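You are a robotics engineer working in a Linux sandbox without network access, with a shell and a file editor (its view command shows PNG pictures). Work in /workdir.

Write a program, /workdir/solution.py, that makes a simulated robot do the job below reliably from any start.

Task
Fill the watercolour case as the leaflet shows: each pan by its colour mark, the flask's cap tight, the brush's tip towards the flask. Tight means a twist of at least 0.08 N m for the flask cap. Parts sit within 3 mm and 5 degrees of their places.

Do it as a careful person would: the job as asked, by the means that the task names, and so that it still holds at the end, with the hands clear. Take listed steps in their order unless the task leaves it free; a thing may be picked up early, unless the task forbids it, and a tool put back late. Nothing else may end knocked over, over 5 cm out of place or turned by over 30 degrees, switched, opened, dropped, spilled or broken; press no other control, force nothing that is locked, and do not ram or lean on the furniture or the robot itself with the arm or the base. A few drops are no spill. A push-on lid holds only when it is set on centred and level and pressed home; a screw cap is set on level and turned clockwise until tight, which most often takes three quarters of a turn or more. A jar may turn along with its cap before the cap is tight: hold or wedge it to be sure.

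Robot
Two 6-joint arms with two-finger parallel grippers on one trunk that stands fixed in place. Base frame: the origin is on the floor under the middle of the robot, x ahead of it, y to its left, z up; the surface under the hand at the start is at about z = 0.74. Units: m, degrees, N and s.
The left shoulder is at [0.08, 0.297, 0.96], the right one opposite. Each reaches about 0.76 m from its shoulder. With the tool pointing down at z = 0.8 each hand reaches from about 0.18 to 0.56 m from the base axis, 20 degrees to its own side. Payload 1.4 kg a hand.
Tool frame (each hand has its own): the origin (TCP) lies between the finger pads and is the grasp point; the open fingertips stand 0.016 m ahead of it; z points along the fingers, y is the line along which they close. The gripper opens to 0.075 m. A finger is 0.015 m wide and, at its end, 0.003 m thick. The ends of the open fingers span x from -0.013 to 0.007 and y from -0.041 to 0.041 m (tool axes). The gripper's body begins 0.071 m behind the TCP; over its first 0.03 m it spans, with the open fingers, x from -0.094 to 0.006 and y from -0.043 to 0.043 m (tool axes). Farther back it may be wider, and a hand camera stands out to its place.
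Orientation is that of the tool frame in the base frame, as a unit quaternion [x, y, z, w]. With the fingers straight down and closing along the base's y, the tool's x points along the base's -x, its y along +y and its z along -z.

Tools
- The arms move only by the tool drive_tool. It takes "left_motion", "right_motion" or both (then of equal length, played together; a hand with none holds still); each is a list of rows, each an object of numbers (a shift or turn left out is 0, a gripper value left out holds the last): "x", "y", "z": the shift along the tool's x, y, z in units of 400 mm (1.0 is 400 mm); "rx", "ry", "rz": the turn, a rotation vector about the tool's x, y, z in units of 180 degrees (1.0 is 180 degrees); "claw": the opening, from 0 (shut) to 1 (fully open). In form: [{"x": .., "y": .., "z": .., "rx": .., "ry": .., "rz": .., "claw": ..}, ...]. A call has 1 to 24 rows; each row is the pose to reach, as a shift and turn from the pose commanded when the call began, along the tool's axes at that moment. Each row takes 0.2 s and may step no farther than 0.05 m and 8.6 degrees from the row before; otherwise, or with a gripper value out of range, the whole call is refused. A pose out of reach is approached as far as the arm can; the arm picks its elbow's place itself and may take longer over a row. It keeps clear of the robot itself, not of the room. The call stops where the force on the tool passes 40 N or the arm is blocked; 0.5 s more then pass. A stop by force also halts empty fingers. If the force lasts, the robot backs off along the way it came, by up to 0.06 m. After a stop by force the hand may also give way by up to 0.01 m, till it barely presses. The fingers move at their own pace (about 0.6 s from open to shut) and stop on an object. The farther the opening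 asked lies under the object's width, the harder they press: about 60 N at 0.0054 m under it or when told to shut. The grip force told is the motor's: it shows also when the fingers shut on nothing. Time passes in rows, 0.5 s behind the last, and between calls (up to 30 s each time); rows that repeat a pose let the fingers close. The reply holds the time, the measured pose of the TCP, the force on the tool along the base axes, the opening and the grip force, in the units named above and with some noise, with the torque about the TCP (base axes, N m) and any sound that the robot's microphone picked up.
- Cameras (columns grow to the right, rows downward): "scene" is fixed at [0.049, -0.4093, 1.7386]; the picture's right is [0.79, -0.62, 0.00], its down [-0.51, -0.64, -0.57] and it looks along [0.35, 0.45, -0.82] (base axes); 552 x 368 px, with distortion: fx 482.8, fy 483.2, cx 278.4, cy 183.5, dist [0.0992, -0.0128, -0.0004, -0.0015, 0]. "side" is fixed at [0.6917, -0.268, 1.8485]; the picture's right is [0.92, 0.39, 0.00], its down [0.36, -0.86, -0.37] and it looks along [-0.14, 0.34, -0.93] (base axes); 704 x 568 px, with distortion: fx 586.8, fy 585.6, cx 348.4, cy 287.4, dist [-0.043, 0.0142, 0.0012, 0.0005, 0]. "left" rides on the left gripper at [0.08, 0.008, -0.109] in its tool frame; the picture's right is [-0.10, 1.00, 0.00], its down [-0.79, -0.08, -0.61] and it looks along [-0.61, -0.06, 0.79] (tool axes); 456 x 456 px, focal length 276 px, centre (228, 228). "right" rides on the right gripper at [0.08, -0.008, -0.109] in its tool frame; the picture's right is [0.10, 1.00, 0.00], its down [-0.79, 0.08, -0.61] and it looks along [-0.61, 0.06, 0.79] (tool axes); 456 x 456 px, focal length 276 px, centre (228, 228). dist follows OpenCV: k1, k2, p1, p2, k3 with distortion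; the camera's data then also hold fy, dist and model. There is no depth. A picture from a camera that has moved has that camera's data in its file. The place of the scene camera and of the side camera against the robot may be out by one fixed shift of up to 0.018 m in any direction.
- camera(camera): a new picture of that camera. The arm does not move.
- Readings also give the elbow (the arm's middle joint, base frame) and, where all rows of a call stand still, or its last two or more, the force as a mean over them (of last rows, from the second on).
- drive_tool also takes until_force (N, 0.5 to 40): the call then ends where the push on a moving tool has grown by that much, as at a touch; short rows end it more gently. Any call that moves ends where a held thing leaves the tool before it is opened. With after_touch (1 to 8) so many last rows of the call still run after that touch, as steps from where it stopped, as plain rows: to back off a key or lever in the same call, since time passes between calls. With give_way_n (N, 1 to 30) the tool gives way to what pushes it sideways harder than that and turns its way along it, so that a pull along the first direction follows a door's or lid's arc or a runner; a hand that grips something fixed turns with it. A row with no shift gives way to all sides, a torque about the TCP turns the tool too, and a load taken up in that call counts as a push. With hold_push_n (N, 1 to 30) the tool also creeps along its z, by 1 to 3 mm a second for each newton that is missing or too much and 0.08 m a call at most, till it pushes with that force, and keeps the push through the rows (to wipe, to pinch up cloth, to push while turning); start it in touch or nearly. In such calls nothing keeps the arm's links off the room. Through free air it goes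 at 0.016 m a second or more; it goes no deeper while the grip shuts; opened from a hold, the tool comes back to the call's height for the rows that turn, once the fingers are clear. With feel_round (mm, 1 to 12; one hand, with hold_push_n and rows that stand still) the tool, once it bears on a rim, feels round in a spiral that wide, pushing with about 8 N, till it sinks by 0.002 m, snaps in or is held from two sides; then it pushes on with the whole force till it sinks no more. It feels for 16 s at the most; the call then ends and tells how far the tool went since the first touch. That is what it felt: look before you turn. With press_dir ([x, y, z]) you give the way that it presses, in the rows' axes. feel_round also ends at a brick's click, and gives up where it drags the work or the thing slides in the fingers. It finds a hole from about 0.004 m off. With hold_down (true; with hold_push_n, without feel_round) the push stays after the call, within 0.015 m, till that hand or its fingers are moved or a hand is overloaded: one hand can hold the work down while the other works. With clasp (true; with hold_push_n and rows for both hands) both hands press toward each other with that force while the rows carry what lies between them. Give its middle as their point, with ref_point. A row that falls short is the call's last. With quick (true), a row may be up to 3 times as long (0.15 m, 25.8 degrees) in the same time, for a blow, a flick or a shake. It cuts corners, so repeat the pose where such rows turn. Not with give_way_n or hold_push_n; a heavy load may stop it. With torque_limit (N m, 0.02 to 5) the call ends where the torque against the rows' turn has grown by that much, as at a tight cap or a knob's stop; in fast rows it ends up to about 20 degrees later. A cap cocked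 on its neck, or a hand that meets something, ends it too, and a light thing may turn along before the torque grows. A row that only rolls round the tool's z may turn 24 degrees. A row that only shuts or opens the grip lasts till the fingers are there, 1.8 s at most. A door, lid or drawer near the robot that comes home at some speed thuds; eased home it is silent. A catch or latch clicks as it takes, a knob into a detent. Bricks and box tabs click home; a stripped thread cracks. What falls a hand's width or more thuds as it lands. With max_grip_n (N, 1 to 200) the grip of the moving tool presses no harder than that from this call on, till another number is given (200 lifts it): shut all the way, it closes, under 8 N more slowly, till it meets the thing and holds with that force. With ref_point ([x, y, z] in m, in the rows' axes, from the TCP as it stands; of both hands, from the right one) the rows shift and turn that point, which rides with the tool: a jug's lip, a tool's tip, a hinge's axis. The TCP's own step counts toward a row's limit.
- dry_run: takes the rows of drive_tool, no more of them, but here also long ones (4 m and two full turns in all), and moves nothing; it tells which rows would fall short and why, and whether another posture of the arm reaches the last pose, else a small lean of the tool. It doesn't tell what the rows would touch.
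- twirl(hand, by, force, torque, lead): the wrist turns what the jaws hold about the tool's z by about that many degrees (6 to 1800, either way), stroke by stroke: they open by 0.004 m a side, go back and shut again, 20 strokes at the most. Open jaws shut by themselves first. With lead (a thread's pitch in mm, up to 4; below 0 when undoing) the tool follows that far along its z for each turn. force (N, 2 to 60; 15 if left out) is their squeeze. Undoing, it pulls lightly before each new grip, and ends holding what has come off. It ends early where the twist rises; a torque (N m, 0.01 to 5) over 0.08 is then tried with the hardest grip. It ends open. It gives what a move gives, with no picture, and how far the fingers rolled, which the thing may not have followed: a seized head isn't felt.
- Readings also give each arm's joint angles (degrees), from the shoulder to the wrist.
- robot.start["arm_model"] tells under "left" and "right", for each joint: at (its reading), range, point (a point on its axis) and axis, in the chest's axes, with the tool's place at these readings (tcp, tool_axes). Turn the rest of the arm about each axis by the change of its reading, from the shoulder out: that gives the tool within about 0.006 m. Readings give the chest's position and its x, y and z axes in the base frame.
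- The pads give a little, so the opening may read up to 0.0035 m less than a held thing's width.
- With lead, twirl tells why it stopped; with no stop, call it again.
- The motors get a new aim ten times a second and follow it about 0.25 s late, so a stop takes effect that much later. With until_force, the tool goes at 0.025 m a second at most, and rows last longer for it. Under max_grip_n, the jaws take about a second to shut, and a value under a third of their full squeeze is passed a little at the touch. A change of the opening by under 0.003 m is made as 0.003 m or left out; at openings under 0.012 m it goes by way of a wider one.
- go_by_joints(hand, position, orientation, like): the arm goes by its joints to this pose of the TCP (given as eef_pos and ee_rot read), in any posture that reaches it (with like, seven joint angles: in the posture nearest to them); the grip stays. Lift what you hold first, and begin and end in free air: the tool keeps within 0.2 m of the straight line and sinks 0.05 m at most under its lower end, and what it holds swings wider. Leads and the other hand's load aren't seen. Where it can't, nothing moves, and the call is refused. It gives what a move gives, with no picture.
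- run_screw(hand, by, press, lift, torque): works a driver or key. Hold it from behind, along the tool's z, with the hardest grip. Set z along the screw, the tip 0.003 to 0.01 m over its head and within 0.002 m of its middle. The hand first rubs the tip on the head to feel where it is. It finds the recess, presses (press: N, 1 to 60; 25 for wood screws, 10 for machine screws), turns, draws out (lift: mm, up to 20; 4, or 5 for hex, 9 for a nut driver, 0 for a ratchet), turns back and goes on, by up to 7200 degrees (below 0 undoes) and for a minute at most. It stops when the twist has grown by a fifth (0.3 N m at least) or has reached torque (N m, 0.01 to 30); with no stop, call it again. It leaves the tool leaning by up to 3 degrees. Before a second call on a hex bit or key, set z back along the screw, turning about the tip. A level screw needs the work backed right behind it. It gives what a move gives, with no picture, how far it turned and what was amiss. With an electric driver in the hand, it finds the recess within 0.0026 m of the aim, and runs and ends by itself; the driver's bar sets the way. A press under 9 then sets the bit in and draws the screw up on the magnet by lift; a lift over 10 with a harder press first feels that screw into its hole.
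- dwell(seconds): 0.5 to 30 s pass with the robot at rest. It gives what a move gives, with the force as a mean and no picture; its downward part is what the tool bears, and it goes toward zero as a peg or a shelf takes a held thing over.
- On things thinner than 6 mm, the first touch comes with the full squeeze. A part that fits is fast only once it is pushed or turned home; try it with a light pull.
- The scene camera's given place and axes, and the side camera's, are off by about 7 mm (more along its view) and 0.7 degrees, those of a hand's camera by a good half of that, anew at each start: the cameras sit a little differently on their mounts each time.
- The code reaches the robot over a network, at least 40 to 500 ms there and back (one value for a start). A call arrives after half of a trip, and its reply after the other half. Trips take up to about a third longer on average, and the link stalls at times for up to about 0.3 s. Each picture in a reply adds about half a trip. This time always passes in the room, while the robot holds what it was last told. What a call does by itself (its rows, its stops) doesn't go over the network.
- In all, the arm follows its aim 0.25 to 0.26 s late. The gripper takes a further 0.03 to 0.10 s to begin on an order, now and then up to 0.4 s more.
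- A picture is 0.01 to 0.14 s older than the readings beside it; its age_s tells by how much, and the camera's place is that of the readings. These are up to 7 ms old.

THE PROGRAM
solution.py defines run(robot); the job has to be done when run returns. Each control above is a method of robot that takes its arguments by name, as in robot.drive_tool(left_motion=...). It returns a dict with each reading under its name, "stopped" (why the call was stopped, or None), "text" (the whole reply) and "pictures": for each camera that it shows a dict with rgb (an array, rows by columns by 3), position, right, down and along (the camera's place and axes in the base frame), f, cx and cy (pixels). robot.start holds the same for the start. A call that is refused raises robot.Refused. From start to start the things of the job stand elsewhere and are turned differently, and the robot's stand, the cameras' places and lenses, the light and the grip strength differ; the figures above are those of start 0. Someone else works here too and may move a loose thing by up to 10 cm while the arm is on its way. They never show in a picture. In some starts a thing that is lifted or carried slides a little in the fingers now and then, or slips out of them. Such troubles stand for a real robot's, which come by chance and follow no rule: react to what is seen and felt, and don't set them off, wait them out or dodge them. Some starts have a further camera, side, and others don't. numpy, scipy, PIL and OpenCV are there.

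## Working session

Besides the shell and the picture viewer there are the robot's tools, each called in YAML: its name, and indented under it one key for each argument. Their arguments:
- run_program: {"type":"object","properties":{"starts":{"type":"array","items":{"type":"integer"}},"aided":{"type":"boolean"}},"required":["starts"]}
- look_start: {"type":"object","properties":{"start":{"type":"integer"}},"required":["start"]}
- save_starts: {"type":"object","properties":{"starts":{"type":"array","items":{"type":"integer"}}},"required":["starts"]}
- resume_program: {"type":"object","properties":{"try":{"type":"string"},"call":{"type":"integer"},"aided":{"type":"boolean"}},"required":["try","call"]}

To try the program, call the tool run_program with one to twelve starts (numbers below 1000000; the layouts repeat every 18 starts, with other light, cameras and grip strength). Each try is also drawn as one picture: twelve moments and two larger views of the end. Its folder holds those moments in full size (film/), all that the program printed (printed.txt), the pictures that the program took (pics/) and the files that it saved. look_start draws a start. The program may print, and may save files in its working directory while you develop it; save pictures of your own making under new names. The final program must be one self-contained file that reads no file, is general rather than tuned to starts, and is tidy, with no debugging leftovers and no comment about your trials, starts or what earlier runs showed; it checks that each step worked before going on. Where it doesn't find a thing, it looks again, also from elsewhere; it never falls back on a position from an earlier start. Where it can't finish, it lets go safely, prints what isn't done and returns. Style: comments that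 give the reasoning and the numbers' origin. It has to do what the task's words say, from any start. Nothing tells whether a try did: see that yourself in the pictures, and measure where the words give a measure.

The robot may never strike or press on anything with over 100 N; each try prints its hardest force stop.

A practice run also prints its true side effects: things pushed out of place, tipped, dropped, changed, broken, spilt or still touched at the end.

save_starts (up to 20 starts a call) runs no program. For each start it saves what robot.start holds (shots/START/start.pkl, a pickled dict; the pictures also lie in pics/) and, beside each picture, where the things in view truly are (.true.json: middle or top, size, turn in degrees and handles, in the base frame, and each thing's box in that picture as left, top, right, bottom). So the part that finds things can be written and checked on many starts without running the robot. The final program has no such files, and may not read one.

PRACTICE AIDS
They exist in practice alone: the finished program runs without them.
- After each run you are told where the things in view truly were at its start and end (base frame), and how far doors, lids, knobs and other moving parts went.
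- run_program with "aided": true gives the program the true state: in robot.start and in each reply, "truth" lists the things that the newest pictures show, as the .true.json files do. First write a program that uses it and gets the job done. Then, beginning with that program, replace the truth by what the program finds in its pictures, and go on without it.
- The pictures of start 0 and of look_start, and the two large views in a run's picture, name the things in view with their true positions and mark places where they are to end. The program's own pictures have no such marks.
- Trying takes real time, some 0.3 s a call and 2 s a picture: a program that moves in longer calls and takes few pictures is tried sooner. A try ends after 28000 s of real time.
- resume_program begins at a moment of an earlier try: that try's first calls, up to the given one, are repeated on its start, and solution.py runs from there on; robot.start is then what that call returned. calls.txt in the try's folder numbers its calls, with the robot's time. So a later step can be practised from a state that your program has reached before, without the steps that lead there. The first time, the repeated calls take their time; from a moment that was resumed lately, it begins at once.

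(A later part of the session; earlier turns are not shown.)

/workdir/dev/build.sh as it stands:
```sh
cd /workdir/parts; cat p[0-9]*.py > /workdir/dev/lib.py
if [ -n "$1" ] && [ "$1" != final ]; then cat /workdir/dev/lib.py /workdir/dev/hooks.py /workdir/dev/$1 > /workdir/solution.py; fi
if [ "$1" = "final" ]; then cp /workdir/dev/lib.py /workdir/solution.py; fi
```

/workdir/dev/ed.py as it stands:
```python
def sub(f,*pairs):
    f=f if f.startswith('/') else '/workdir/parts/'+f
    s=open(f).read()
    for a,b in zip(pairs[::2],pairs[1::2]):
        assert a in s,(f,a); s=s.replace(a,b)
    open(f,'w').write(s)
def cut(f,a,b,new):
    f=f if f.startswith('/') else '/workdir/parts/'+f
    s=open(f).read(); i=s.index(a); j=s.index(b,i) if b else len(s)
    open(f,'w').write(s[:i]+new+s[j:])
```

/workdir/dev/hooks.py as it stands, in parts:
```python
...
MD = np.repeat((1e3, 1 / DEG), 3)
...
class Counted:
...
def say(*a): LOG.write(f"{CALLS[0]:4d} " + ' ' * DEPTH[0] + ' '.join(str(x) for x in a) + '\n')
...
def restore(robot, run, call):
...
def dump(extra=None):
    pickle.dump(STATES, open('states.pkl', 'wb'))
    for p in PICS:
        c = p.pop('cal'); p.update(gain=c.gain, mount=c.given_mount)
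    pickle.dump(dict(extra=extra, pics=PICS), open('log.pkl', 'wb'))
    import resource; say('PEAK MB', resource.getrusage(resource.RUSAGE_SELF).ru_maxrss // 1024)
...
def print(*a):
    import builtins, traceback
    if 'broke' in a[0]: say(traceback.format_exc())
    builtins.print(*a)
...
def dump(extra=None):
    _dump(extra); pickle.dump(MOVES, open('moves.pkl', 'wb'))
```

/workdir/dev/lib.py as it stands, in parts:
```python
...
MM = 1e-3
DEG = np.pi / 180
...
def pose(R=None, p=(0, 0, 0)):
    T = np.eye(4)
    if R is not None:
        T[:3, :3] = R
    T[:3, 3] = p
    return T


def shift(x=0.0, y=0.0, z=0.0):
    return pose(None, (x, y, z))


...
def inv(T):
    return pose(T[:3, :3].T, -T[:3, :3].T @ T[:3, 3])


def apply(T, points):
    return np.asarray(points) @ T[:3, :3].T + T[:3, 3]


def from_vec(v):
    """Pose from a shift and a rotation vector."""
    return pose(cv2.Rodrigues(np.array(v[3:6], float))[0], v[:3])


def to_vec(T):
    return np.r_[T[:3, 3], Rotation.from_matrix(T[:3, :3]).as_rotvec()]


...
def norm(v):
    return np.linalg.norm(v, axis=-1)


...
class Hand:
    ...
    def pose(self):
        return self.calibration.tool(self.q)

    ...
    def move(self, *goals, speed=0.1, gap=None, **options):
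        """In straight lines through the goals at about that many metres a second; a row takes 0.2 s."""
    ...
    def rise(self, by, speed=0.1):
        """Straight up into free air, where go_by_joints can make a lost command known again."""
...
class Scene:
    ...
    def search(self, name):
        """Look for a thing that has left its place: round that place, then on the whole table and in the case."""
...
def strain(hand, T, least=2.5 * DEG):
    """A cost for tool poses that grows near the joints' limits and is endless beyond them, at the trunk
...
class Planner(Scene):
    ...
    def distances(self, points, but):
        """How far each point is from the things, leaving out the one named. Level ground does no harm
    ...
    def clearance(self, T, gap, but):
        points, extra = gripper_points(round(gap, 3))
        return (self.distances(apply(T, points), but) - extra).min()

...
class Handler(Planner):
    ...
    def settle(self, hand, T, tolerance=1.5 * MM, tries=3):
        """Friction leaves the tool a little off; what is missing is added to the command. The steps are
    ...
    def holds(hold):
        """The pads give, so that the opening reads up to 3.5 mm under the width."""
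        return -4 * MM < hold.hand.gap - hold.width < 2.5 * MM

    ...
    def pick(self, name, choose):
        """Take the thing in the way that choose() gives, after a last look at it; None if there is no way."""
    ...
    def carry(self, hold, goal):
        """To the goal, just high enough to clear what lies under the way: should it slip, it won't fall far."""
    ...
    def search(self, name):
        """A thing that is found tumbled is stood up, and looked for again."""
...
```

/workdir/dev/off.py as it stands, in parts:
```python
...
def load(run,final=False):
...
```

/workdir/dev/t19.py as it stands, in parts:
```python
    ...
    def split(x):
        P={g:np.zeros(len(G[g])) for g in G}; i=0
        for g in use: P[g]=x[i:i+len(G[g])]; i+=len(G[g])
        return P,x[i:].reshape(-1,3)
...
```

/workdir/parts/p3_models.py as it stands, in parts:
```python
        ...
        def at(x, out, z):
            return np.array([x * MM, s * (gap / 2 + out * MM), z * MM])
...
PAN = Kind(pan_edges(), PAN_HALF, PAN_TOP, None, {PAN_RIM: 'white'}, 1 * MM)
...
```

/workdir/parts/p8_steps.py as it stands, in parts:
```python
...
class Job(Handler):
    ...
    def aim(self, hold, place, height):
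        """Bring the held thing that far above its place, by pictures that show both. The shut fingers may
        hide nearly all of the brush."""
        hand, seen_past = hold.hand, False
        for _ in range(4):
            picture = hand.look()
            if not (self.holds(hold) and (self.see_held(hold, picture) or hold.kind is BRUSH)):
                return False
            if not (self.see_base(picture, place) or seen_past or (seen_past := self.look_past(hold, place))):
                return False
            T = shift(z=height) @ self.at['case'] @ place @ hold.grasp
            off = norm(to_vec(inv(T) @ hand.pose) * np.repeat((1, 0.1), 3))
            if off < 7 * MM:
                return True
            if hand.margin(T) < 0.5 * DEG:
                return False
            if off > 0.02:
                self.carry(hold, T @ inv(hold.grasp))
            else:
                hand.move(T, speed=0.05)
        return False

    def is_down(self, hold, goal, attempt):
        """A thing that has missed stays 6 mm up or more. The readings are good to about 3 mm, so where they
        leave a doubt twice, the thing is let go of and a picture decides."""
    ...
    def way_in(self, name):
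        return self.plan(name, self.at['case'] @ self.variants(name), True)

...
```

```bash
cd /workdir; for f in runs/04[3459]_start*/dev.txt runs/03[7-9]_start*/dev.txt runs/04[0-2]_start*/dev.txt; do echo "$(echo $f | cut -d/ -f2) pans $(grep 'tip_in <' $f | grep -v '<flask' | grep -c True)/$(grep 'tip_in <' $f | grep -vc '<flask') flask $(grep 'tip_in <flask' $f | grep -c True)/$(grep -c 'tip_in <flask' $f) cap $(grep 'tip_on' $f | grep -c True)/$(grep -c tip_on $f) ins $(grep 'lower <insert' $f | grep -c True)/$(grep -c 'lower <insert' $f) aimF $(grep -c 'aim .*False' $f) closeF $(grep -c 'close_on .*False' $f)"; done
```

```text
043_start124 pans 8/9 flask 1/1 cap 1/2 ins 1/1 aimF 1 closeF 0
043_start125 pans 8/8 flask 1/1 cap 1/1 ins 1/1 aimF 0 closeF 0
043_start126 pans 8/8 flask 1/1 cap 1/1 ins 1/1 aimF 0 closeF 0
043_start128 pans 8/8 flask 1/1 cap 1/1 ins 1/1 aimF 0 closeF 1
043_start129 pans 8/8 flask 1/1 cap 1/1 ins 1/1 aimF 0 closeF 0
043_start135 pans 9/9 flask 1/1 cap 1/1 ins 1/1 aimF 0 closeF 0
044_start131 pans 6/6 flask 0/0 cap 0/0 ins 1/2 aimF 0 closeF 0
044_start132 pans 8/8 flask 0/0 cap 0/0 ins 1/2 aimF 0 closeF 0
044_start133 pans 7/8 flask 1/1 cap 0/0 ins 1/1 aimF 0 closeF 0
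044_start134 pans 8/8 flask 0/0 cap 0/0 ins 1/1 aimF 1 closeF 1
044_start136 pans 7/7 flask 1/1 cap 1/1 ins 1/2 aimF 0 closeF 0
045_start131 pans 7/9 flask 0/0 cap 0/0 ins 1/1 aimF 0 closeF 2
045_start132 pans 8/9 flask 1/1 cap 1/1 ins 1/1 aimF 0 closeF 1
045_start134 pans 8/12 flask 1/1 cap 0/20 ins 1/2 aimF 0 closeF 0
045_start136 pans 8/8 flask 1/1 cap 1/1 ins 1/1 aimF 0 closeF 0
049_start143 pans 8/17 flask 1/1 cap 1/1 ins 1/1 aimF 1 closeF 0
049_start144 pans 8/8 flask 1/1 cap 1/1 ins 1/1 aimF 0 closeF 0
049_start145 pans 8/8 flask 1/1 cap 1/1 ins 1/1 aimF 0 closeF 0
049_start146 pans 8/8 flask 1/1 cap 1/1 ins 1/1 aimF 0 closeF 0
049_start147 pans 8/8 flask 1/1 cap 1/1 ins 1/1 aimF 0 closeF 0
049_start148 pans 8/8 flask 1/1 cap 1/1 ins 1/1 aimF 0 closeF 2
037_start118 pans 8/8 flask 1/1 cap 1/1 ins 1/1 aimF 0 closeF 0
037_start119 pans 8/8 flask 1/1 cap 1/1 ins 1/1 aimF 0 closeF 0
037_start120 pans 8/8 flask 1/1 cap 1/1 ins 1/1 aimF 0 closeF 0
037_start121 pans 8/8 flask 1/1 cap 1/1 ins 1/1 aimF 0 closeF 0
037_start122 pans 8/12 flask 1/1 cap 1/1 ins 1/1 aimF 0 closeF 0
037_start123 pans 8/8 flask 1/1 cap 1/2 ins 1/10 aimF 7 closeF 0
038_start124 pans 7/10 flask 0/0 cap 0/0 ins 1/1 aimF 1 closeF 0
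038_start125 pans 7/7 flask 0/0 cap 0/0 ins 1/1 aimF 0 closeF 0
038_start126 pans 8/8 flask 1/1 cap 0/0 ins 1/1 aimF 0 closeF 0
038_start127 pans 8/12 flask 1/6 cap 1/1 ins 1/1 aimF 0 closeF 0
038_start128 pans 7/7 flask 0/0 cap 0/0 ins 1/1 aimF 0 closeF 0
038_start129 pans 8/8 flask 1/1 cap 1/1 ins 1/1 aimF 0 closeF 0
038_start130 pans 7/9 flask 0/0 cap 0/0 ins 1/1 aimF 0 closeF 0
038_start135 pans 9/9 flask 0/0 cap 0/0 ins 1/1 aimF 0 closeF 0
039_start127 pans 0/0 flask 0/0 cap 1/1 ins 0/0 aimF 0 closeF 0
04[0-2]_start* pans 0/0 flask 0/ cap 0/ ins 0/ aimF  closeF grep: runs/04[0-2]_start*/dev.txt: No such file or directory
grep: runs/04[0-2]_start*/dev.txt: No such file or directory
grep: runs/04[0-2]_start*/dev.txt: No such file or directory
grep: runs/04[0-2]_start*/dev.txt: No such file or directory
grep: runs/04[0-2]_start*/dev.txt: No such file or directory
grep: runs/04[0-2]_start*/dev.txt: No such file or directory
grep: runs/04[0-2]_start*/dev.txt: No such file or directory
grep: runs/04[0-2]_start*/dev.txt: No such file or directory
grep: runs/04[0-2]_start*/dev.txt: No such file or directory
grep: runs/04[0-2]_start*/dev.txt: No such file or directory
```

```bash
cd /workdir; cat > dev/t41.py <<'EOF'
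import pickle, sys, glob, numpy as np
np.set_printoptions(linewidth=200, suppress=True, precision=2)
D = 180 / np.pi
for f in sorted(glob.glob('/workdir/runs/04[39]*/moves.pkl') + glob.glob('/workdir/runs/03[78]_start12[27]/moves.pkl') + glob.glob('/workdir/runs/045_start134/moves.pkl')):
    M = pickle.load(open(f, 'rb'))
    for side in ('left', 'right'):
        R = [m for m in M if m['side'] == side and m['ok'] and m['by'] == 'travel' and len(m['path']) > 2]
        if len(R) < 15: continue
        fr, bias, sd = [], [], []
        for j in range(6):
            X, y = [], []
            for m in R:
                d = np.diff(m['path'][:, j]) * D
                if abs(d[-1]) < 0.5: continue
                X.append([-np.sign(d[-1]), 1]); y.append((m['q'][j] - m['cmd'][j]) * D)
            if len(y) < 5: fr.append(np.nan); bias.append(np.nan); sd.append(np.nan); continue
            c = np.linalg.lstsq(np.array(X), y, rcond=None)[0]
            fr.append(c[0]); bias.append(c[1]); sd.append(np.std(y - np.array(X) @ c))
        print(f.split('/')[3], side[0], len(R), 'fr', np.array(fr)[:5], 'bias', np.array(bias)[1:4], 'sd', np.array(sd)[1:4])
EOF
python dev/t41.py | sed -E 's/ +/ /g'
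```

```text
043_start124 l 43 fr [0.12 0.74 0.41 0.24 0.35] bias [ 0.04 0.28 -0.16] sd [0.45 0.74 0.53]
043_start124 r 56 fr [0.12 0.7 0.44 0.25 0.37] bias [-0.09 0.22 -0.06] sd [0.33 0.44 0.37]
043_start125 l 47 fr [0.2 0.61 0.4 0.27 0.38] bias [-0.02 0.13 -0.1 ] sd [0.26 0.38 0.3 ]
043_start125 r 46 fr [0.16 0.61 0.38 0.3 0.37] bias [-0.03 0.21 -0.13] sd [0.23 0.46 0.33]
043_start126 l 48 fr [0.16 0.67 0.52 0.34 0.41] bias [-0.03 0.24 -0.04] sd [0.31 0.49 0.34]
043_start126 r 45 fr [0.14 0.68 0.43 0.17 0.46] bias [-0.02 0.1 0.09] sd [0.28 0.49 0.34]
043_start128 l 45 fr [0.18 0.64 0.51 0.28 0.35] bias [-0.12 0.3 -0.16] sd [0.46 0.79 0.5 ]
043_start128 r 54 fr [0.15 0.65 0.38 0.25 0.37] bias [-0.08 0.17 -0.07] sd [0.3 0.51 0.35]
043_start129 l 47 fr [0.17 0.71 0.49 0.3 0.4 ] bias [ 0.05 0.07 -0. ] sd [0.28 0.4 0.37]
043_start129 r 43 fr [0.17 0.64 0.37 0.19 0.34] bias [-0.03 0.15 -0.06] sd [0.28 0.4 0.32]
043_start135 l 47 fr [0.16 0.63 0.45 0.29 0.4 ] bias [-0.08 0.26 -0.14] sd [0.32 0.51 0.36]
043_start135 r 48 fr [0.14 0.66 0.44 0.29 0.39] bias [-0.12 0.15 0.02] sd [0.31 0.57 0.36]
045_start134 l 26 fr [ 0.15 0.46 -0.02 0.06 0.47] bias [-0.11 0.24 -0. ] sd [0.37 0.83 0.45]
045_start134 r 260 fr [0.2 0.69 0.23 0.14 0.43] bias [ 0.25 -0.3 0.15] sd [0.33 0.47 0.3 ]
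049_start143 l 102 fr [0.22 0.61 0.21 0.28 0.35] bias [ 0.11 -0.05 -0.05] sd [0.34 0.53 0.43]
049_start143 r 61 fr [0.17 0.58 0.01 0.22 0.35] bias [ 0.38 -0.01 -0.34] sd [0.66 0.98 0.63]
049_start144 l 47 fr [0.18 0.74 0.44 0.18 0.45] bias [-0.01 0.17 -0.01] sd [0.28 0.54 0.48]
049_start144 r 42 fr [0.13 0.66 0.24 0.24 0.42] bias [-0.07 -0.03 -0.04] sd [0.25 0.39 0.29]
049_start145 l 40 fr [0.17 0.73 0.64 0.27 0.43] bias [-0.09 0.4 -0.21] sd [0.36 0.53 0.39]
049_start145 r 52 fr [0.11 0.6 0.32 0.23 0.49] bias [-0.05 0.12 0.02] sd [0.22 0.31 0.25]
049_start146 l 46 fr [0.15 0.57 0.09 0.24 0.35] bias [-0.02 0.11 -0.02] sd [0.33 0.63 0.39]
049_start146 r 51 fr [0.17 0.58 0.23 0.16 0.43] bias [-0. -0.09 0.09] sd [0.23 0.36 0.33]
049_start147 l 46 fr [0.18 0.69 0.48 0.28 0.48] bias [-0.04 0.23 -0.12] sd [0.27 0.47 0.29]
049_start147 r 41 fr [0.17 0.78 0.37 0.17 0.36] bias [-0.13 0.31 -0.14] sd [0.25 0.42 0.34]
049_start148 l 41 fr [0.1 0.78 0.42 0.24 0.42] bias [-0.19 0.61 -0.32] sd [0.44 0.92 0.47]
049_start148 r 58 fr [0.22 0.67 0.26 0.14 0.31] bias [ 0.06 0. -0.06] sd [0.25 0.35 0.25]
```

```bash
cd /workdir/dev; cat x12.py | head -30; cat > x14.py <<'EOF'
def tip_var(self, hold, goal, attempt, variant):
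    hand, kind, ways, dip = hold.hand, hold.kind, [], (5.5 if attempt else 4) * MM
    rim = shift(z=self.ENTRY[kind]) @ goal
    for sx, sy in itertools.product((1, -1), repeat=2):
        corner = shift(*kind.half * (sx, sy))
        tilt = np.array([0, 0, 0, *(1.5 * MM / kind.half[::-1] * (-sy, sx)), 0])
        def held(out, depth, share):
            return rim @ corner @ shift(out * sx, out * sy, -depth) @ from_vec(share * tilt) @ inv(corner)
        way = [held(-3.5 * MM, -6 * MM, 1), held(-3.5 * MM, dip, 1), held(5 * MM, dip + 0.5 * MM, 1),
               held(4 * MM, dip + 0.5 * MM, 0), held(0, self.ENTRY[kind] + 2.5 * MM, 0)]
        tools = np.array(way) @ hold.grasp
        gap = min(self.clearance(T @ hold.grasp, hold.width, hold.name)
                  for T in (held(-3.5 * MM, 2.5 * MM, 1), held(0, 3 * MM, 1)))
        if kind is PAN:
            gap = min(gap, self.distances(apply(way[0], kind.footprint), hold.name).min())
        ways.append((strain(hand, tools).max() + max(0, 4 * MM - gap) / MM, tools, corner, sx, sy))
    ways.sort(key=lambda way: way[0])
    ways = [w for w in ways if w[0] <= ways[0][0] + 3]
    cost, tools, corner, sx, sy = ways[attempt % len(ways)]
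    out = []
    def note():
        v = to_vec(inv(rim @ corner) @ hold.pose @ corner); out.append(str((v * MD * (sx, sy, 1, -sy, sx, 1))[:5]))
    first, *rest = tools
    hand.move(shift(z=8 * MM) @ first, first, speed=0.04)
    self.settle(hand, first, tries=3 if variant == 0 else 5); note()
    hand.move(rest[0], speed=0.02); note()
    lag = 0
    if variant:
        lag = np.clip(hand.pose[2, 3] - rest[0][2, 3] - (dip - 3 * MM), 0, 5 * MM)
        hand.move(shift(z=-lag) @ rest[0], speed=0.02); note()
    for T in rest[1:]:
        hand.move(shift(z=-lag) @ T, speed=0.02); note()
    ok = self.is_down(hold, goal, attempt)
    say('TIP', variant, attempt, (sx, sy), f'{cost:.1f} q3 {hand.q[2]/DEG:.0f}', ok, ' '.join(out))
    return ok

def run(robot):
    robot = Counted(robot); job = restore(robot, '049_start143', 237)
    try:
        hold = job.pick('yellow', lambda: job.way_in('yellow'))
        hand, place = hold.hand, inv(job.at['case']) @ hold.goal
        height = job.ENTRY[PAN] + 18 * MM
        job.carry(hold, shift(z=height) @ hold.goal)
        for variant in (0, 1, 0, 1):
            for attempt in range(4):
                if not job.holds(hold): return
                job.aim(hold, place, height)
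                goal = job.at['case'] @ place
                tip_var(job, hold, goal, attempt, variant)
                hand.rise(0.012, 0.02)
                hand.move(shift(z=height) @ goal @ hold.grasp, speed=0.05)
    finally: dump()
EOF
cat > e1.py <<'EOF'
from ed import *
sub('p8_steps.py', '''                hand.move(T, speed=0.05)
        return False

    def is_down''', '''                hand.move(T, speed=0.05)
                self.settle(hand, T, 4 * MM)
        return False

    def is_down''')
EOF
python e1.py; sh build.sh x14.py
```

```text
_drive = Hand.drive
def _d(self, commands, gap=None, **o):
    r = _drive(self, commands, gap, **o)
    extra = [l for l in self.reply['text'].split('\n') if not l.startswith(('left_', 'right_', 'chest', 't:'))]
    say('DRIVE', len(commands), gap, 'read-cmd', (self.read[:3, 3] - self.command[:3, 3]) * 1e3, to_vec(inv(self.command) @ self.read)[3:] / DEG, 'F', self.reply[self.side + '_ft_force'], 'z', round(self.pose[2, 3] * 1e3 - 740, 1), extra)
    return r
Hand.drive = _d
def run(robot):
    try:
        job = restore(Counted(robot), '038_start127', 482)
        job.achieve('cap')
    finally: dump()
```

resume_program:
  try: "049_start143"
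  call: 237
  aided: true

```text
start 143: the program ran to its end; ended at 772 s after 249 calls; force stops 0; side effects: wc yellow is still touched; picture: runs/050_start143/film.png
truly, at the start (base frame, m): watercolour case middle [0.501, 0.108, 0.752], turned -99.0 degrees; pan insert middle [0.686, 0.134, 0.751], turned 86.0 degrees; paint pan middle [0.356, -0.159, 0.747], turned 123.0 degrees; paint pan middle [0.273, 0.257, 0.747], turned -33.0 degrees; paint pan middle [0.528, 0.356, 0.747], turned 48.0 degrees; paint pan middle [0.303, -0.23, 0.747], turned -103.0 degrees; paint pan middle [0.313, 0.093, 0.747], turned 173.0 degrees; paint pan middle [0.498, -0.164, 0.747], turned -98.0 degrees; paint pan middle [0.568, -0.252, 0.747], turned -85.0 degrees; paint pan middle [0.446, 0.413, 0.747], turned -46.0 degrees; water flask middle [0.528, -0.084, 0.764], turned 173.0 degrees; wash brush middle [0.688, -0.116, 0.757], turned -112.0 degrees; flask cap middle [0.479, -0.084, 0.747], turned -92.0 degrees
truly, at the end (base frame, m): watercolour case middle [0.36, 0.019, 0.752], turned -97.0 degrees; pan insert middle [0.381, 0.046, 0.763], turned -97.0 degrees; paint pan middle [0.41, 0.092, 0.777], turned -96.0 degrees; paint pan middle [0.273, 0.257, 0.747], turned -33.0 degrees; paint pan middle [0.528, 0.356, 0.747], turned 48.0 degrees; paint pan middle [0.303, -0.23, 0.747], turned -103.0 degrees; paint pan middle [0.368, 0.282, 0.747], turned -120.0 degrees; paint pan middle [0.498, -0.164, 0.747], turned -98.0 degrees; paint pan middle [0.568, -0.252, 0.747], turned -85.0 degrees; paint pan middle [0.446, 0.413, 0.747], turned -46.0 degrees; water flask middle [0.487, -0.237, 0.764], turned -120.0 degrees; wash brush middle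 [0.688, -0.116, 0.757], turned -112.0 degrees; flask cap middle [0.407, -0.237, 0.747], turned -100.0 degrees; brush rest middle [0.691, -0.108, 0.748], turned -112.0 degrees; leaflet middle [0.866, 0.061, 0.873], turned -88.0 degrees
```

```bash
cd /workdir; grep -E "TIP|aim" runs/050*/dev.txt | sed -E 's/ +/ /g; s/\[ /[/g; s/<yellow[^>]*>//' | cut -c1-260
```

```text
 251 aim  (-84.0,43.0,-727.6,180.0) 24.0m = True 
 259 TIP 0 0 (1, 1) 1.2 q3 53 False [-4.3 -3. 5.1 4.3 8.2] [-2.1 -4.6 -1. 5. 7.3] [0.2 -1.7 -2. 5.9 8.4] [1.4 -1.7 0.4 0.6 0. ] [0.9 -3.2 0.3 0.3 -0.5]
 269 aim  (-84.0,43.0,-727.6,180.0) 24.0m = True 
 277 TIP 0 1 (-1, 1) 0.5 q3 55 True [-2.3 -2.8 4.9 4.5 8.1] [-2.8 -2. -5.8 4.8 8.4] [-3.2 -0.3 -5.4 5.9 10.1] [-1.8 1.3 -6.1 -0.2 1.5] [-2.2 1.3 -6.3 -0.5 0.8]
 283 aim  (-84.0,43.0,-727.6,180.0) 24.0m = True 
 291 TIP 0 2 (1, 1) 0.9 q3 55 True [-3.2 -3.6 7.7 4.6 8.2] [-3.5 -4.5 -5.2 5. 7.7] [1.7 0. -8.8 5.4 8.1] [2.1 -0.7 -5.6 0.2 0.2] [1.2 -2.2 -5.7 -0.2 -0.5]
 294 aim  (-84.0,43.0,-727.6,180.0) 24.0m = True 
 302 TIP 0 3 (-1, -1) 0.1 q3 55 True [-3.3 -3.7 5.8 6.1 7.9] [-5.1 -2.4 -5.2 5.5 8.7] [0.4 2.8 -5.5 6.5 9.7] [-0.3 2.3 -6.6 1. 1.4] [-1.3 0.9 -6.6 0.5 1. ]
 309 aim  (-84.0,43.0,-727.6,180.0) 24.0m = True 
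 318 TIP 1 0 (-1, -1) 0.1 q3 55 True [-3.6 -3.5 6.4 5.9 8.1] [-2.6 -4.2 -5.9 5.9 8.2] [-3.3 -4.3 -3.7 5.8 8.2] [0.2 3.5 -4.6 5.9 9.2] [-0.7 2.5 -6.3 0.7 1.3] [-1.3 1.1 -6.5 0.3 0.7]
 324 aim  (-84.0,43.0,-727.6,180.0) 24.0m = True 
 333 TIP 1 1 (-1, 1) 0.4 q3 56 True [-3.5 -3.6 5. 4.6 8. ] [-2.7 -2.7 -6.6 4.8 8.2] [-3.4 -2.2 -6. 4.8 8.3] [-1.9 -0.7 -5.6 6.1 10. ] [-1. 0.2 -6.6 0.2 1.5] [-0.9 -0.6 -6.5 -0.4 0.8]
 336 aim  (-84.0,43.0,-727.6,180.0) 24.0m = True 
 345 TIP 1 2 (1, 1) 0.9 q3 56 True [-3.7 -3.3 5.4 4.5 8.3] [-5.3 -3.3 -4.9 4.7 8. ] [-3.5 -3.7 -6. 5.1 7.8] [1.8 0.1 -8.8 5.3 8.2] [2.2 -0.7 -5.5 0.4 -0.1] [1.4 -1.7 -5.8 -0.2 -0.9]
 348 aim  (-84.0,43.0,-727.6,180.0) 24.0m = True 
 357 TIP 1 3 (-1, -1) 0.1 q3 55 True [-3.1 -3.7 4.9 6.1 8.1] [-2.2 -3.6 -6.5 5.7 8.3] [-2.8 -3.4 -5.9 5.8 8.4] [-0.2 2.7 -5.4 6. 9.3] [-1. 2. -6.9 1.1 1.2] [-1.9 0.8 -6.9 0.5 0.8]
 365 aim  (-84.0,43.0,-727.6,180.0) 24.0m = True 
 373 TIP 0 0 (-1, -1) 0.1 q3 55 True [-3. -3.6 3.8 6. 7.7] [-4.4 -3. -4.8 5.6 8.4] [-0.2 2.9 -5.6 6. 9.4] [-0.5 2. -6.4 0.9 1.3] [-1.3 1.1 -6.5 0.5 0.8]
 379 aim  (-84.0,43.0,-727.6,180.0) 24.0m = True 
 387 TIP 0 1 (-1, 1) 0.4 q3 55 True [-3.5 -3.5 4.9 4.8 7.9] [-2.6 -3.2 -6.4 4.9 8.3] [-2.3 -0.8 -5.5 6. 9.9] [-1.2 -0. -6.1 0.2 1.6] [-1.2 0.1 -6.3 -0.4 0.4]
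 394 aim  (-84.0,43.0,-727.6,180.0) 24.0m = True 
 402 TIP 0 2 (1, 1) 0.9 q3 56 True [-4.3 -3. 5.2 4.3 8.5] [-3.9 -3.6 -5.1 4.5 8.1] [1.8 1.8 -8.8 5. 7.8] [1.9 0.5 -6. 0.3 -0. ] [1.2 0.3 -6.5 -0.4 -0.7]
 408 aim  (-84.0,43.0,-727.6,180.0) 24.0m = True 
 416 TIP 0 3 (-1, -1) 0.1 q3 56 True [-3.5 -3.7 4.3 6.1 7.8] [-5.5 -2.9 -4.7 5.7 8.7] [-2.1 0.6 -5. 6.5 10.2] [-0.7 3.2 -6. 0.7 1.3] [-1.6 1.6 -6. 0.4 1. ]
 422 aim  (-84.0,43.0,-727.6,180.0) 24.0m = True 
 433 TIP 1 0 (-1, -1) 0.1 q3 56 True [-2.4 -6.2 3.3 6.3 7.5] [-4.8 -2. -5.2 5.4 8.8] [-3.9 -4.2 -4.3 5.6 8.3] [-0.6 2.5 -5.3 6.1 9.5] [-0.7 2.1 -6.6 0.8 1.3] [-1.7 0.6 -6.6 0.5 0.9]
 441 aim  (-84.0,43.0,-727.6,180.0) 24.0m = True 
 452 TIP 1 1 (-1, 1) 0.4 q3 56 True [-2.7 -2.3 4.8 4.3 7.6] [-4. -2.6 -5.6 4.9 8.3] [-4. -2.9 -5.3 5. 8.5] [-2.7 -0.4 -5.6 6.1 10.3] [-1.2 0.7 -6.3 0.4 1.6] [-0.7 -0.1 -6.6 -0.5 0.6]
 458 aim  (-84.0,43.0,-727.6,180.0) 24.0m = True 
 467 TIP 1 2 (1, 1) 0.9 q3 56 True [-3.3 -2.8 5.8 4.3 8.1] [-4.6 -2. -5.1 4.8 8.2] [-0.8 -5.6 -5.8 5.4 7.3] [2.9 0.2 -5.6 5.7 7.9] [2.9 -0.6 -5.8 0.6 -0.2] [1.5 -1.9 -6. -0.3 -1. ]
 473 aim  (-84.0,43.0,-727.6,180.0) 24.0m = True 
 484 TIP 1 3 (-1, -1) 0.1 q3 56 True [-1.8 -4.5 4.8 6.5 7.5] [-3.6 -4.1 -5.3 5.7 8.4] [-4.5 -3.2 -5.1 5.5 8.7] [-2.6 -0.7 -5.6 6.4 10. ] [-0.6 2.4 -6.3 0.8 1.1] [-1.1 1.2 -6.8 0.5 1. ]
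```

```bash
cd /workdir; grep -E "see_held|close_on" runs/050*/dev.txt | sed -E 's/ +/ /g; s/\[ /[/g; s/<yellow right w32 lean20 c[0-9.]+//' | cut -c1-100 | grep -vE "\[-?0\. -?0\. -?0\. -?0\. -?0\. -?0\. ?\]"; sed -n 1,45p parts/p3_models.py; tail -3 runs/050*/dev.txt | cut -c1-200
```

```text
 246 close_on  gap31.0> = True 
 247 see_held  gap31.0> p1 = True [-1.9 -0. 0.4 -0.3 1.8 0.2]
 251 see_held  gap31.0> p2 = True [0.1 0. 0.1 -0. 0. 0. ]
 264 see_held  gap31.0> p4 = True [-4. -0. 3.2 -0.3 -0.1 0.2]


# ---------------------------------------------------------------- the kit, measured in close pictures
# Each thing's frame has its origin under its middle, on the surface that it stands on.

TABLE = 0.74

CASE_HALF, CASE_INNER, FLOOR, RIM = (125 * MM, 85 * MM), (117.9 * MM, 77.9 * MM), 12.4 * MM, 20 * MM
SOCKET, SOCKET_HALF, SOCKET_INNER, SOCKET_TOP = (88 * MM, 30 * MM), (21.5 * MM,) * 2, (16.5 * MM,) * 2, 23.9 * MM

INSERT_HALF, PLATE = (80 * MM, 54 * MM), 6 * MM
POCKETS = [(x * MM, y * MM) for y in (25, -25) for x in (-54, -18, 18, 54)]      # in the leaflet's order
POCKET_HALF = (11 * MM, 16.5 * MM)
MARK_Y, MARK_HALF = 48 * MM, (10.5 * MM, 4 * MM)
INSERT_PLACE = shift(-30 * MM, 18 * MM, FLOOR)            # where its holes lie over the pins
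HOLES, HOLE_RADIUS = [(-36 * MM, -1 * MM), (70 * MM, 3 * MM)], 3.1 * MM
TAB_HALF, TAB_TOP = (4 * MM, 12 * MM), 22 * MM

PAN_HALF, PAN_RIM, PAN_TOP, PAINT_HALF = (10.5 * MM, 16 * MM), 14 * MM, 15 * MM, (9.1 * MM, 14.5 * MM)
BAND_HALF, BAND_FOOT, BAND_TOP = (10.6 * MM, 16.1 * MM), 7.2 * MM, 13.2 * MM
FLASK_HALF, SHOULDER, FLASK_TOP, NECK_RADIUS, MOUTH_RADIUS = (16 * MM,) * 2, 38 * MM, 48 * MM, 10.4 * MM, 7.2 * MM
CAP_RADIUS, CAP_TOP = 14.5 * MM, 14 * MM

# The brush's frame lies on its axis, halfway along it, with x towards the tip. The cradles don't fix it
# lengthwise; that place is measured in the leaflet's view from above.
BRUSH_PLACE, CRADLES = shift(-16.1 * MM, -58 * MM, 24 * MM), (-54.5 * MM, 11.7 * MM)
BRUSH_HALF, HANDLE_END, FERRULE_END, BRUSH_ON_REST = (77.5 * MM, 5 * MM), 27.8 * MM, 52 * MM, 17 * MM


def add_walls(edges, centre, outer, inner, top, part, step):
    """The insides of four walls on the case's floor; upright faces are darker than level ones."""
    for out in SIDES:
        edges.side((*centre, top), inner, out, UP, 'red', part, [faces(-out)], step=step)
        edges.side((*centre, FLOOR), inner, out, -out, 'red', part, [faces(-out)], step=step, trim=3 * MM)
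        half = np.where(out[:2], np.subtract(outer, inner) / 2, outer)
        edges.box((*(centre + out[:2] * np.add(outer, inner) / 2), (top + FLOOR) / 2), (*half, (top - FLOOR) / 2))


def case_edges():
    edges = Edges().rectangle((0, 0, RIM), CASE_HALF, True, 'red', 'rim', step=6 * MM, trim=7 * MM)
    add_walls(edges, (0, 0), CASE_HALF, CASE_INNER, RIM, 'walls', 8 * MM)
    add_walls(edges, SOCKET, SOCKET_HALF, SOCKET_INNER, SOCKET_TOP, 'socket', 3 * MM)
    for out in SIDES:
        edges.side((0, 0, 2.7 * MM), CASE_HALF, out, UP, 'red', 'foot', [faces(out)], step=12 * MM, trim=7 * MM)
        edges.side((*SOCKET, SOCKET_TOP), SOCKET_HALF, out, UP, 'red', 'socket', [faces(out)], trim=3 * MM)
 479  settle right (410.4,88.4,48.6,104.8) = 1.8m [-0.7 -1.4 -0.9]
 484 TIP 1 3 (-1, -1) 0.1 q3 56 True [-1.8 -4.5  4.8  6.5  7.5] [-3.6 -4.1 -5.3  5.7  8.4] [-4.5 -3.2 -5.1  5.5  8.7] [-2.6 -0.7 -5.6  6.4 10. ] [-0.6  2.4 -6.3  0.8  1.1] [-1.1  1.2 -6.8  0.5  1. ]
 486 PEAK MB 128
```

```bash
cd /workdir/dev; python - <<'EOF'
s = open('x14.py').read()
s = s.replace('''        way = [held(-3.5 * MM, -6 * MM, 1), held(-3.5 * MM, dip, 1), held(5 * MM, dip + 0.5 * MM, 1),
               held(4 * MM, dip + 0.5 * MM, 0), held(0, self.ENTRY[kind] + 2.5 * MM, 0)]''', '''        more = 1.5 * MM * variant
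        way = [held(-3.5 * MM - more, -6 * MM, 1), held(-3.5 * MM - more, dip, 1), held(5 * MM + more, dip + 0.5 * MM, 1),
               held(4 * MM + more, dip + 0.5 * MM, 0), held(0, self.ENTRY[kind] + 2.5 * MM, 0)]''')
s = s.replace("(5.5 if attempt else 4) * MM", "5.5 * MM")
s = s.replace("    if variant:\n", "    if 0:\n")
s = s.replace("                job.aim(hold, place, height)\n", "                job.aim(hold, place, height); job.see_held = lambda *a, **k: True\n")
s = s.replace("say('TIP', variant, attempt, (sx, sy), f'{cost:.1f} q3 {hand.q[2]/DEG:.0f}', ok,", "say('TIP', variant, (sx, sy), ok,").replace("[:5]))", "[:3]))")
s = s.replace("for variant in (0, 1, 0, 1):", "for variant in (0, 1, 0, 1):")
open('x14.py', 'w').write(s)
EOF
sh build.sh x14.py
```

```text
(no output)
```

resume_program:
  try: "049_start143"
  call: 237
  aided: true

```text
start 143: the program ran to its end; ended at 755 s after 228 calls; force stops 0; side effects: wc yellow is still touched; picture: runs/051_start143/film.png
truly, at the start (base frame, m): watercolour case middle [0.501, 0.108, 0.752], turned -99.0 degrees; pan insert middle [0.686, 0.134, 0.751], turned 86.0 degrees; paint pan middle [0.356, -0.159, 0.747], turned 123.0 degrees; paint pan middle [0.273, 0.257, 0.747], turned -33.0 degrees; paint pan middle [0.528, 0.356, 0.747], turned 48.0 degrees; paint pan middle [0.303, -0.23, 0.747], turned -103.0 degrees; paint pan middle [0.313, 0.093, 0.747], turned 173.0 degrees; paint pan middle [0.498, -0.164, 0.747], turned -98.0 degrees; paint pan middle [0.568, -0.252, 0.747], turned -85.0 degrees; paint pan middle [0.446, 0.413, 0.747], turned -46.0 degrees; water flask middle [0.528, -0.084, 0.764], turned 173.0 degrees; wash brush middle [0.688, -0.116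, 0.757], turned -112.0 degrees; flask cap middle [0.479, -0.084, 0.747], turned -92.0 degrees
truly, at the end (base frame, m): watercolour case middle [0.36, 0.019, 0.752], turned -97.0 degrees; pan insert middle [0.382, 0.047, 0.763], turned -97.0 degrees; paint pan middle [0.411, 0.097, 0.776], turned -96.0 degrees; paint pan middle [0.273, 0.257, 0.747], turned -33.0 degrees; paint pan middle [0.528, 0.356, 0.747], turned 48.0 degrees; paint pan middle [0.303, -0.23, 0.747], turned -103.0 degrees; paint pan middle [0.498, -0.164, 0.747], turned -98.0 degrees; paint pan middle [0.568, -0.252, 0.747], turned -85.0 degrees; paint pan middle [0.446, 0.413, 0.747], turned -46.0 degrees; water flask middle [0.487, -0.237, 0.764], turned -120.0 degrees; wash brush middle [0.688, -0.116, 0.757], turned -112.0 degrees; flask cap middle [0.407, -0.237, 0.747], turned -100.0 degrees; brush rest middle [0.691, -0.108, 0.748], turned -112.0 degrees; leaflet middle [0.866, 0.061, 0.873], turned -88.0 degrees
```

```bash
cd /workdir; grep -E "TIP|aim.*False" runs/051*/dev.txt | sed -E 's/ +/ /g; s/\[ /[/g; s/<yellow[^>]*>//' | cut -c1-260
```

```text
 259 TIP 0 (-1, -1) False [-2.5 -4.3 5.3] [-4.7 -3.7 -2.1] [-0.1 3.5 -2.6] [-1.3 3.1 0.2] [-2.9 2.1 -0. ]
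 272 TIP 0 (-1, 1) False [0.9 -0.5 -0.2] [-1.9 -1.4 -2.9] [-1.7 -1.1 -2.6] [-0.8 0.1 -0.2] [-3.5 -2.6 -0. ]
 283 TIP 0 (1, 1) False [-4.7 -3.2 4.8] [-2.7 -4.8 -1.2] [-1.3 -3. -2.3] [-0.4 -3.5 0.2] [-0.9 -4.3 -0. ]
 297 TIP 0 (-1, -1) False [-2.6 -4.4 5.6] [-2.1 -5.5 -2.6] [-0.5 -0.5 -2.5] [-2.1 2.8 -0.7] [-3.5 2. -0.3]
 315 TIP 1 (-1, -1) False [-5.7 -4.5 7.7] [-6.7 -3.8 -2.4] [-0.6 3.6 -3.1] [-1.3 3.8 -0.6] [-3.4 1.7 -0.6]
 326 TIP 1 (-1, 1) False [-5.1 -4.6 5.7] [-5.8 -3.9 -2.5] [-3.4 -1.1 -2.7] [-2.7 -0.3 -0.8] [-4.3 -2. -0.2]
 340 TIP 1 (1, 1) False [-5.3 -4.6 6.4] [-4.7 -5.2 -2.5] [-0.6 -2.3 -3. ] [0.5 -1.8 0. ] [-1. -3.7 -0.6]
 355 TIP 1 (-1, -1) False [-5.3 -5.2 6.1] [-6.4 -5.7 -2.3] [-1.6 1.6 -2.8] [-1.4 4.3 -0.8] [-3. 2.6 -0.4]
 369 TIP 0 (-1, -1) False [-3. -4.1 5.2] [-5. -4.2 -2.2] [-3. -0.5 -2.7] [-2.9 3.1 -0.7] [-4.4 1.5 -0.2]
 380 TIP 0 (-1, 1) False [-3.3 -2.8 5.4] [-3.8 -2.9 -3.1] [-2.9 -0.7 -3.3] [-2.5 0. -1. ] [-3.2 -0.5 -0.6]
 391 TIP 0 (1, 1) True [-4. -3.7 5.6] [-3.6 -4.5 -1.5] [-1.8 0.8 -5.4] [-1.1 0.4 -3.5] [-2.3 -1.1 -3.9]
 407 TIP 0 (-1, -1) False [-3.8 -3.6 7. ] [-3.8 -3.7 -2.5] [-1.7 0.7 -3. ] [-2. 4. -0.5] [-2.7 3. -0.2]
 418 TIP 1 (-1, -1) False [-5. -5.7 4.7] [-5.4 -5.9 -2.2] [-2. -0.6 -2.8] [-1.5 3.8 -0.5] [-3. 2. -0.8]
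 433 TIP 1 (-1, 1) False [-4.3 -4.4 5. ] [-5.3 -4.5 -2.7] [-1.9 -0.1 -3.1] [-1.3 0.8 -1.1] [-3.6 -1.3 -0.7]
 448 TIP 1 (1, 1) True [-4.7 -4.9 7.4] [-5.4 -5.1 -1.8] [-1.5 1.6 -5.6] [-0.9 1.2 -3.9] [-2.2 -0.6 -4.2]
 463 TIP 1 (-1, -1) False [-4.5 -5.4 5.6] [-5.4 -6.5 -2.5] [-1.7 -0.4 -3.1] [-0.6 4.2 -1.1] [-2.7 2.4 -0.3]
```

```bash
cd /workdir/dev; python - <<'EOF'
s = open('x14.py').read()
a = s.index("        def held(out, depth, share):"); b = s.index("        tools = np.array(way)")
s = s[:a] + '''        def held(out, depth, share):
            return rim @ corner @ shift(*np.multiply(out, (sx, sy)), -depth) @ from_vec(share * tilt) @ inv(corner)
        d = dip + 0.5 * MM
        zig = {1: [(5, -2), (0, 6), (6, 1), (5, 5)], 2: [(4, 4), (-1, 8), (8, -1), (1, 6), (5, 3)]}[variant]
        way = [held(-3.5 * MM, -6 * MM, 1), held(-3.5 * MM, dip, 1), *[held(np.array(z) * MM, d, 1) for z in zig],
               held(4 * MM, dip + 0.5 * MM, 0), held(0, self.ENTRY[kind] + 2.5 * MM, 0)]
''' + s[b:]
s = s.replace("for variant in (0, 1, 0, 1):", "for variant in (1, 2, 1, 2):").replace("for attempt in range(4):", "for attempt in range(3):")
open('x14.py', 'w').write(s)
EOF
sh build.sh x14.py
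```

```text
(no output)
```

resume_program:
  try: "049_start143"
  call: 237
  aided: true

```text
start 143: the program ran to its end; ended at 741 s after 225 calls; force stops 0; side effects: wc yellow is still touched; picture: runs/052_start143/film.png
truly, at the start (base frame, m): watercolour case middle [0.501, 0.108, 0.752], turned -99.0 degrees; pan insert middle [0.686, 0.134, 0.751], turned 86.0 degrees; paint pan middle [0.356, -0.159, 0.747], turned 123.0 degrees; paint pan middle [0.273, 0.257, 0.747], turned -33.0 degrees; paint pan middle [0.528, 0.356, 0.747], turned 48.0 degrees; paint pan middle [0.303, -0.23, 0.747], turned -103.0 degrees; paint pan middle [0.313, 0.093, 0.747], turned 173.0 degrees; paint pan middle [0.498, -0.164, 0.747], turned -98.0 degrees; paint pan middle [0.568, -0.252, 0.747], turned -85.0 degrees; paint pan middle [0.446, 0.413, 0.747], turned -46.0 degrees; water flask middle [0.528, -0.084, 0.764], turned 173.0 degrees; wash brush middle [0.688, -0.116, 0.757], turned -112.0 degrees; flask cap middle [0.479, -0.084, 0.747], turned -92.0 degrees
truly, at the end (base frame, m): watercolour case middle [0.36, 0.019, 0.752], turned -96.0 degrees; pan insert middle [0.381, 0.047, 0.763], turned -96.0 degrees; paint pan middle [0.41, 0.096, 0.775], turned -96.0 degrees; paint pan middle [0.273, 0.257, 0.747], turned -33.0 degrees; paint pan middle [0.528, 0.356, 0.747], turned 48.0 degrees; paint pan middle [0.303, -0.23, 0.747], turned -103.0 degrees; paint pan middle [0.498, -0.164, 0.747], turned -98.0 degrees; paint pan middle [0.568, -0.252, 0.747], turned -85.0 degrees; paint pan middle [0.446, 0.413, 0.747], turned -46.0 degrees; water flask middle [0.487, -0.237, 0.764], turned -120.0 degrees; wash brush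 middle [0.688, -0.116, 0.757], turned -112.0 degrees; flask cap middle [0.407, -0.237, 0.747], turned -100.0 degrees; brush rest middle [0.691, -0.108, 0.748], turned -112.0 degrees; leaflet middle [0.866, 0.061, 0.873], turned -88.0 degrees
```

```bash
cd /workdir; grep -E "TIP|aim.*False" runs/052*/dev.txt | sed -E 's/ +/ /g; s/\[ /[/g; s/<yellow[^>]*>//' | cut -c1-260
```

```text
 267 TIP 1 (-1, -1) False [-0.4 -5.8 3.3] [-3.7 -4.7 -3.5] [-2.6 -2.7 -3.8] [-3.3 -0.1 -4. ] [-2.3 0.3 -3.8] [-1.3 2.3 -4.3] [-1.8 3.3 -1.7] [-2.8 2.3 -1.8]
 285 TIP 1 (-1, 1) True [-2.4 -2.8 4.5] [-3.1 -2.4 -4.1] [-2.3 -4.1 -3.9] [-4.1 -1. -4.1] [-1.1 -3. -4.2] [-2. -0.2 -4.3] [-2.4 0.2 -2.1] [-3.5 -1.9 -1.8]
 304 TIP 1 (1, 1) True [-3. -3.1 6.4] [-4.4 -2.6 -3.8] [-1. -1.1 -7.1] [-0.5 0.4 -6.3] [-0.6 0.4 -7.1] [-0.4 0.4 -6.6] [0.1 0.1 -4.1] [-1. -1.6 -4.5]
 320 TIP 2 (-1, -1) False [-3.7 -3.1 6.1] [-4.5 -2.8 -3.7] [-3.1 -0.2 -4.2] [-3.6 1.6 -3.9] [-1.1 1.2 -3.8] [-1.7 2.3 -4.4] [-2. 2.2 -4.5] [-1.9 3.1 -2.1] [-2.9 2.3 -1.7]
 337 TIP 2 (-1, 1) True [-2.2 -2.7 5.2] [-2.3 -1.6 -4.5] [-2.4 -0.1 -4.7] [-3. 1.3 -5. ] [0.4 -1.8 -4.9] [-1.9 1.2 -4.9] [0. -1.2 -4.6] [-1.2 0.7 -2.1] [-3.7 -1.3 -1.7]
 356 TIP 2 (1, 1) True [-3.2 -3.6 7.3] [-4.2 -3.2 -4. ] [-0.4 0.5 -7. ] [-0.5 0.4 -6.6] [-0.7 0.2 -7.5] [-0.6 0.5 -6.6] [-0.7 0.7 -7.2] [0.2 0.1 -4.7] [-1.4 -1.6 -5.1]
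 376 TIP 1 (-1, -1) False [-4.5 -3.4 7.2] [-3.5 -3.2 -3.9] [-2.3 -1.6 -3.6] [-2.1 1. -4.1] [-2.1 1.4 -3.6] [-0.5 3. -4.2] [-1.4 2.7 -1.5] [-2.9 1.9 -1.9]
 393 TIP 1 (-1, 1) True [-4.3 -2.9 5. ] [-2.7 -1.8 -4.4] [-1.7 -3.7 -4.3] [-3.6 -0.2 -4.2] [-0.9 -2.9 -4.6] [-2.6 -0.2 -4.5] [-1.7 0.5 -2.1] [-3.7 -1.1 -1.9]
 410 TIP 1 (1, 1) True [-3.7 -3.5 5.9] [-3.1 -4.4 -3.3] [0.3 -3.9 -4. ] [0.4 -3.2 -4. ] [0.6 -2.7 -4.1] [0.8 -2.5 -3.6] [1.6 -2.1 -1.3] [0.4 -3.8 -1.8]
 425 TIP 2 (-1, -1) False [-3.3 -3. 4.9] [-5.1 -2.2 -3.5] [-4.5 -0. -3.9] [-4.5 1.2 -3.9] [-2.3 0.3 -3.8] [-2.5 1.2 -4.1] [-2.4 1.7 -4. ] [-2.6 2.9 -1.9] [-3.6 1.8 -2.1]
 445 TIP 2 (-1, 1) True [-2.6 -2.8 5.3] [-3.5 -2.4 -4. ] [-3.1 -0.5 -3.9] [-3.3 0.9 -4.2] [0.3 -2.3 -4.2] [-1.5 1.5 -4.2] [0.1 -1.1 -4.3] [-1.4 0.8 -2.2] [-3. -1.4 -1.9]
 460 TIP 2 (1, 1) True [-2.7 -3.3 7.4] [-3.2 -3.5 -3.5] [-0.5 0.9 -7.2] [-0.2 1. -6.3] [-0.5 0.6 -7.5] [-0.2 0.6 -6.4] [-0.3 0.9 -7.2] [-0.1 0.3 -4.4] [-1.2 -1. -4.6]
```

```bash
cd /workdir; cat > dev/t42.py <<'EOF'
import re, glob, sys, numpy as np, collections
S = collections.defaultdict(list); pans = []
for f in sorted(sum((glob.glob(f'/workdir/runs/{r}_*/dev.txt') for r in sys.argv[1:]), [])):
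    L = open(f).read().split('\n'); low = None
    for i, l in enumerate(L):
        m = re.search(r'settle \w+ \S+ .*= ([\d.]+)m \[(.*)\]', l)
        if m:
            nxt = next((x for x in L[i + 1:] if 'settle' not in x), ' 0 end').split()
            key = nxt[1] if nxt[1] not in '<>' else nxt[2]
            v = np.array(m[2].split(), float); S[key].append(v)
            if key == 'close_on': low = v[2]
        m = re.search(r'tip_in <(\w+) .* (\d) = (\w+)', l)
        if m and m[1] != 'flask' and m[2] == '0': pans.append((low, m[3] == 'True'))
for k, v in S.items():
    v = np.array(v); n = np.linalg.norm(v, axis=1)
    print(k, len(v), 'median %.1f 90%% %.1f max %.1f' % (np.median(n), np.percentile(n, 90), n.max()), '>2mm %.2f' % (n > 2).mean(), 'z<-2 %.2f z>2 %.2f' % ((v[:, 2] < -2).mean(), (v[:, 2] > 2).mean()))
p = np.array(pans, float)
for a, b in ((-9, -2), (-2, -1), (-1, 0), (0, 1), (1, 9)):
    s = p[(p[:, 0] >= a) & (p[:, 0] < b)]; print(a, b, len(s), int(s[:, 1].sum()))
EOF
python dev/t42.py 037 038 043 044 045 049; grep settle runs/05[0-2]*/dev.txt | awk '$2<247' | cut -c1-120
```

```text
runs/050_start143/dev.txt: 245   settle right (352.4,-157.6,24.5,-56.9) = 5.9m [-3.4 -1.3 -4.6]
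runs/051_start143/dev.txt: 245   settle right (352.6,-157.6,24.5,-56.8) = 5.4m [-2.6 -1.  -4.6]
runs/052_start143/dev.txt: 245   settle right (352.4,-157.5,24.6,-56.3) = 5.2m [-2.1 -0.9 -4.7]Traceback (most recent call last):
  File "/workdir/dev/t42.py", line 9, in <module>
    key = nxt[1] if nxt[1] not in '<>' else nxt[2]
                    ~~~^^^
IndexError: list index out of range
```

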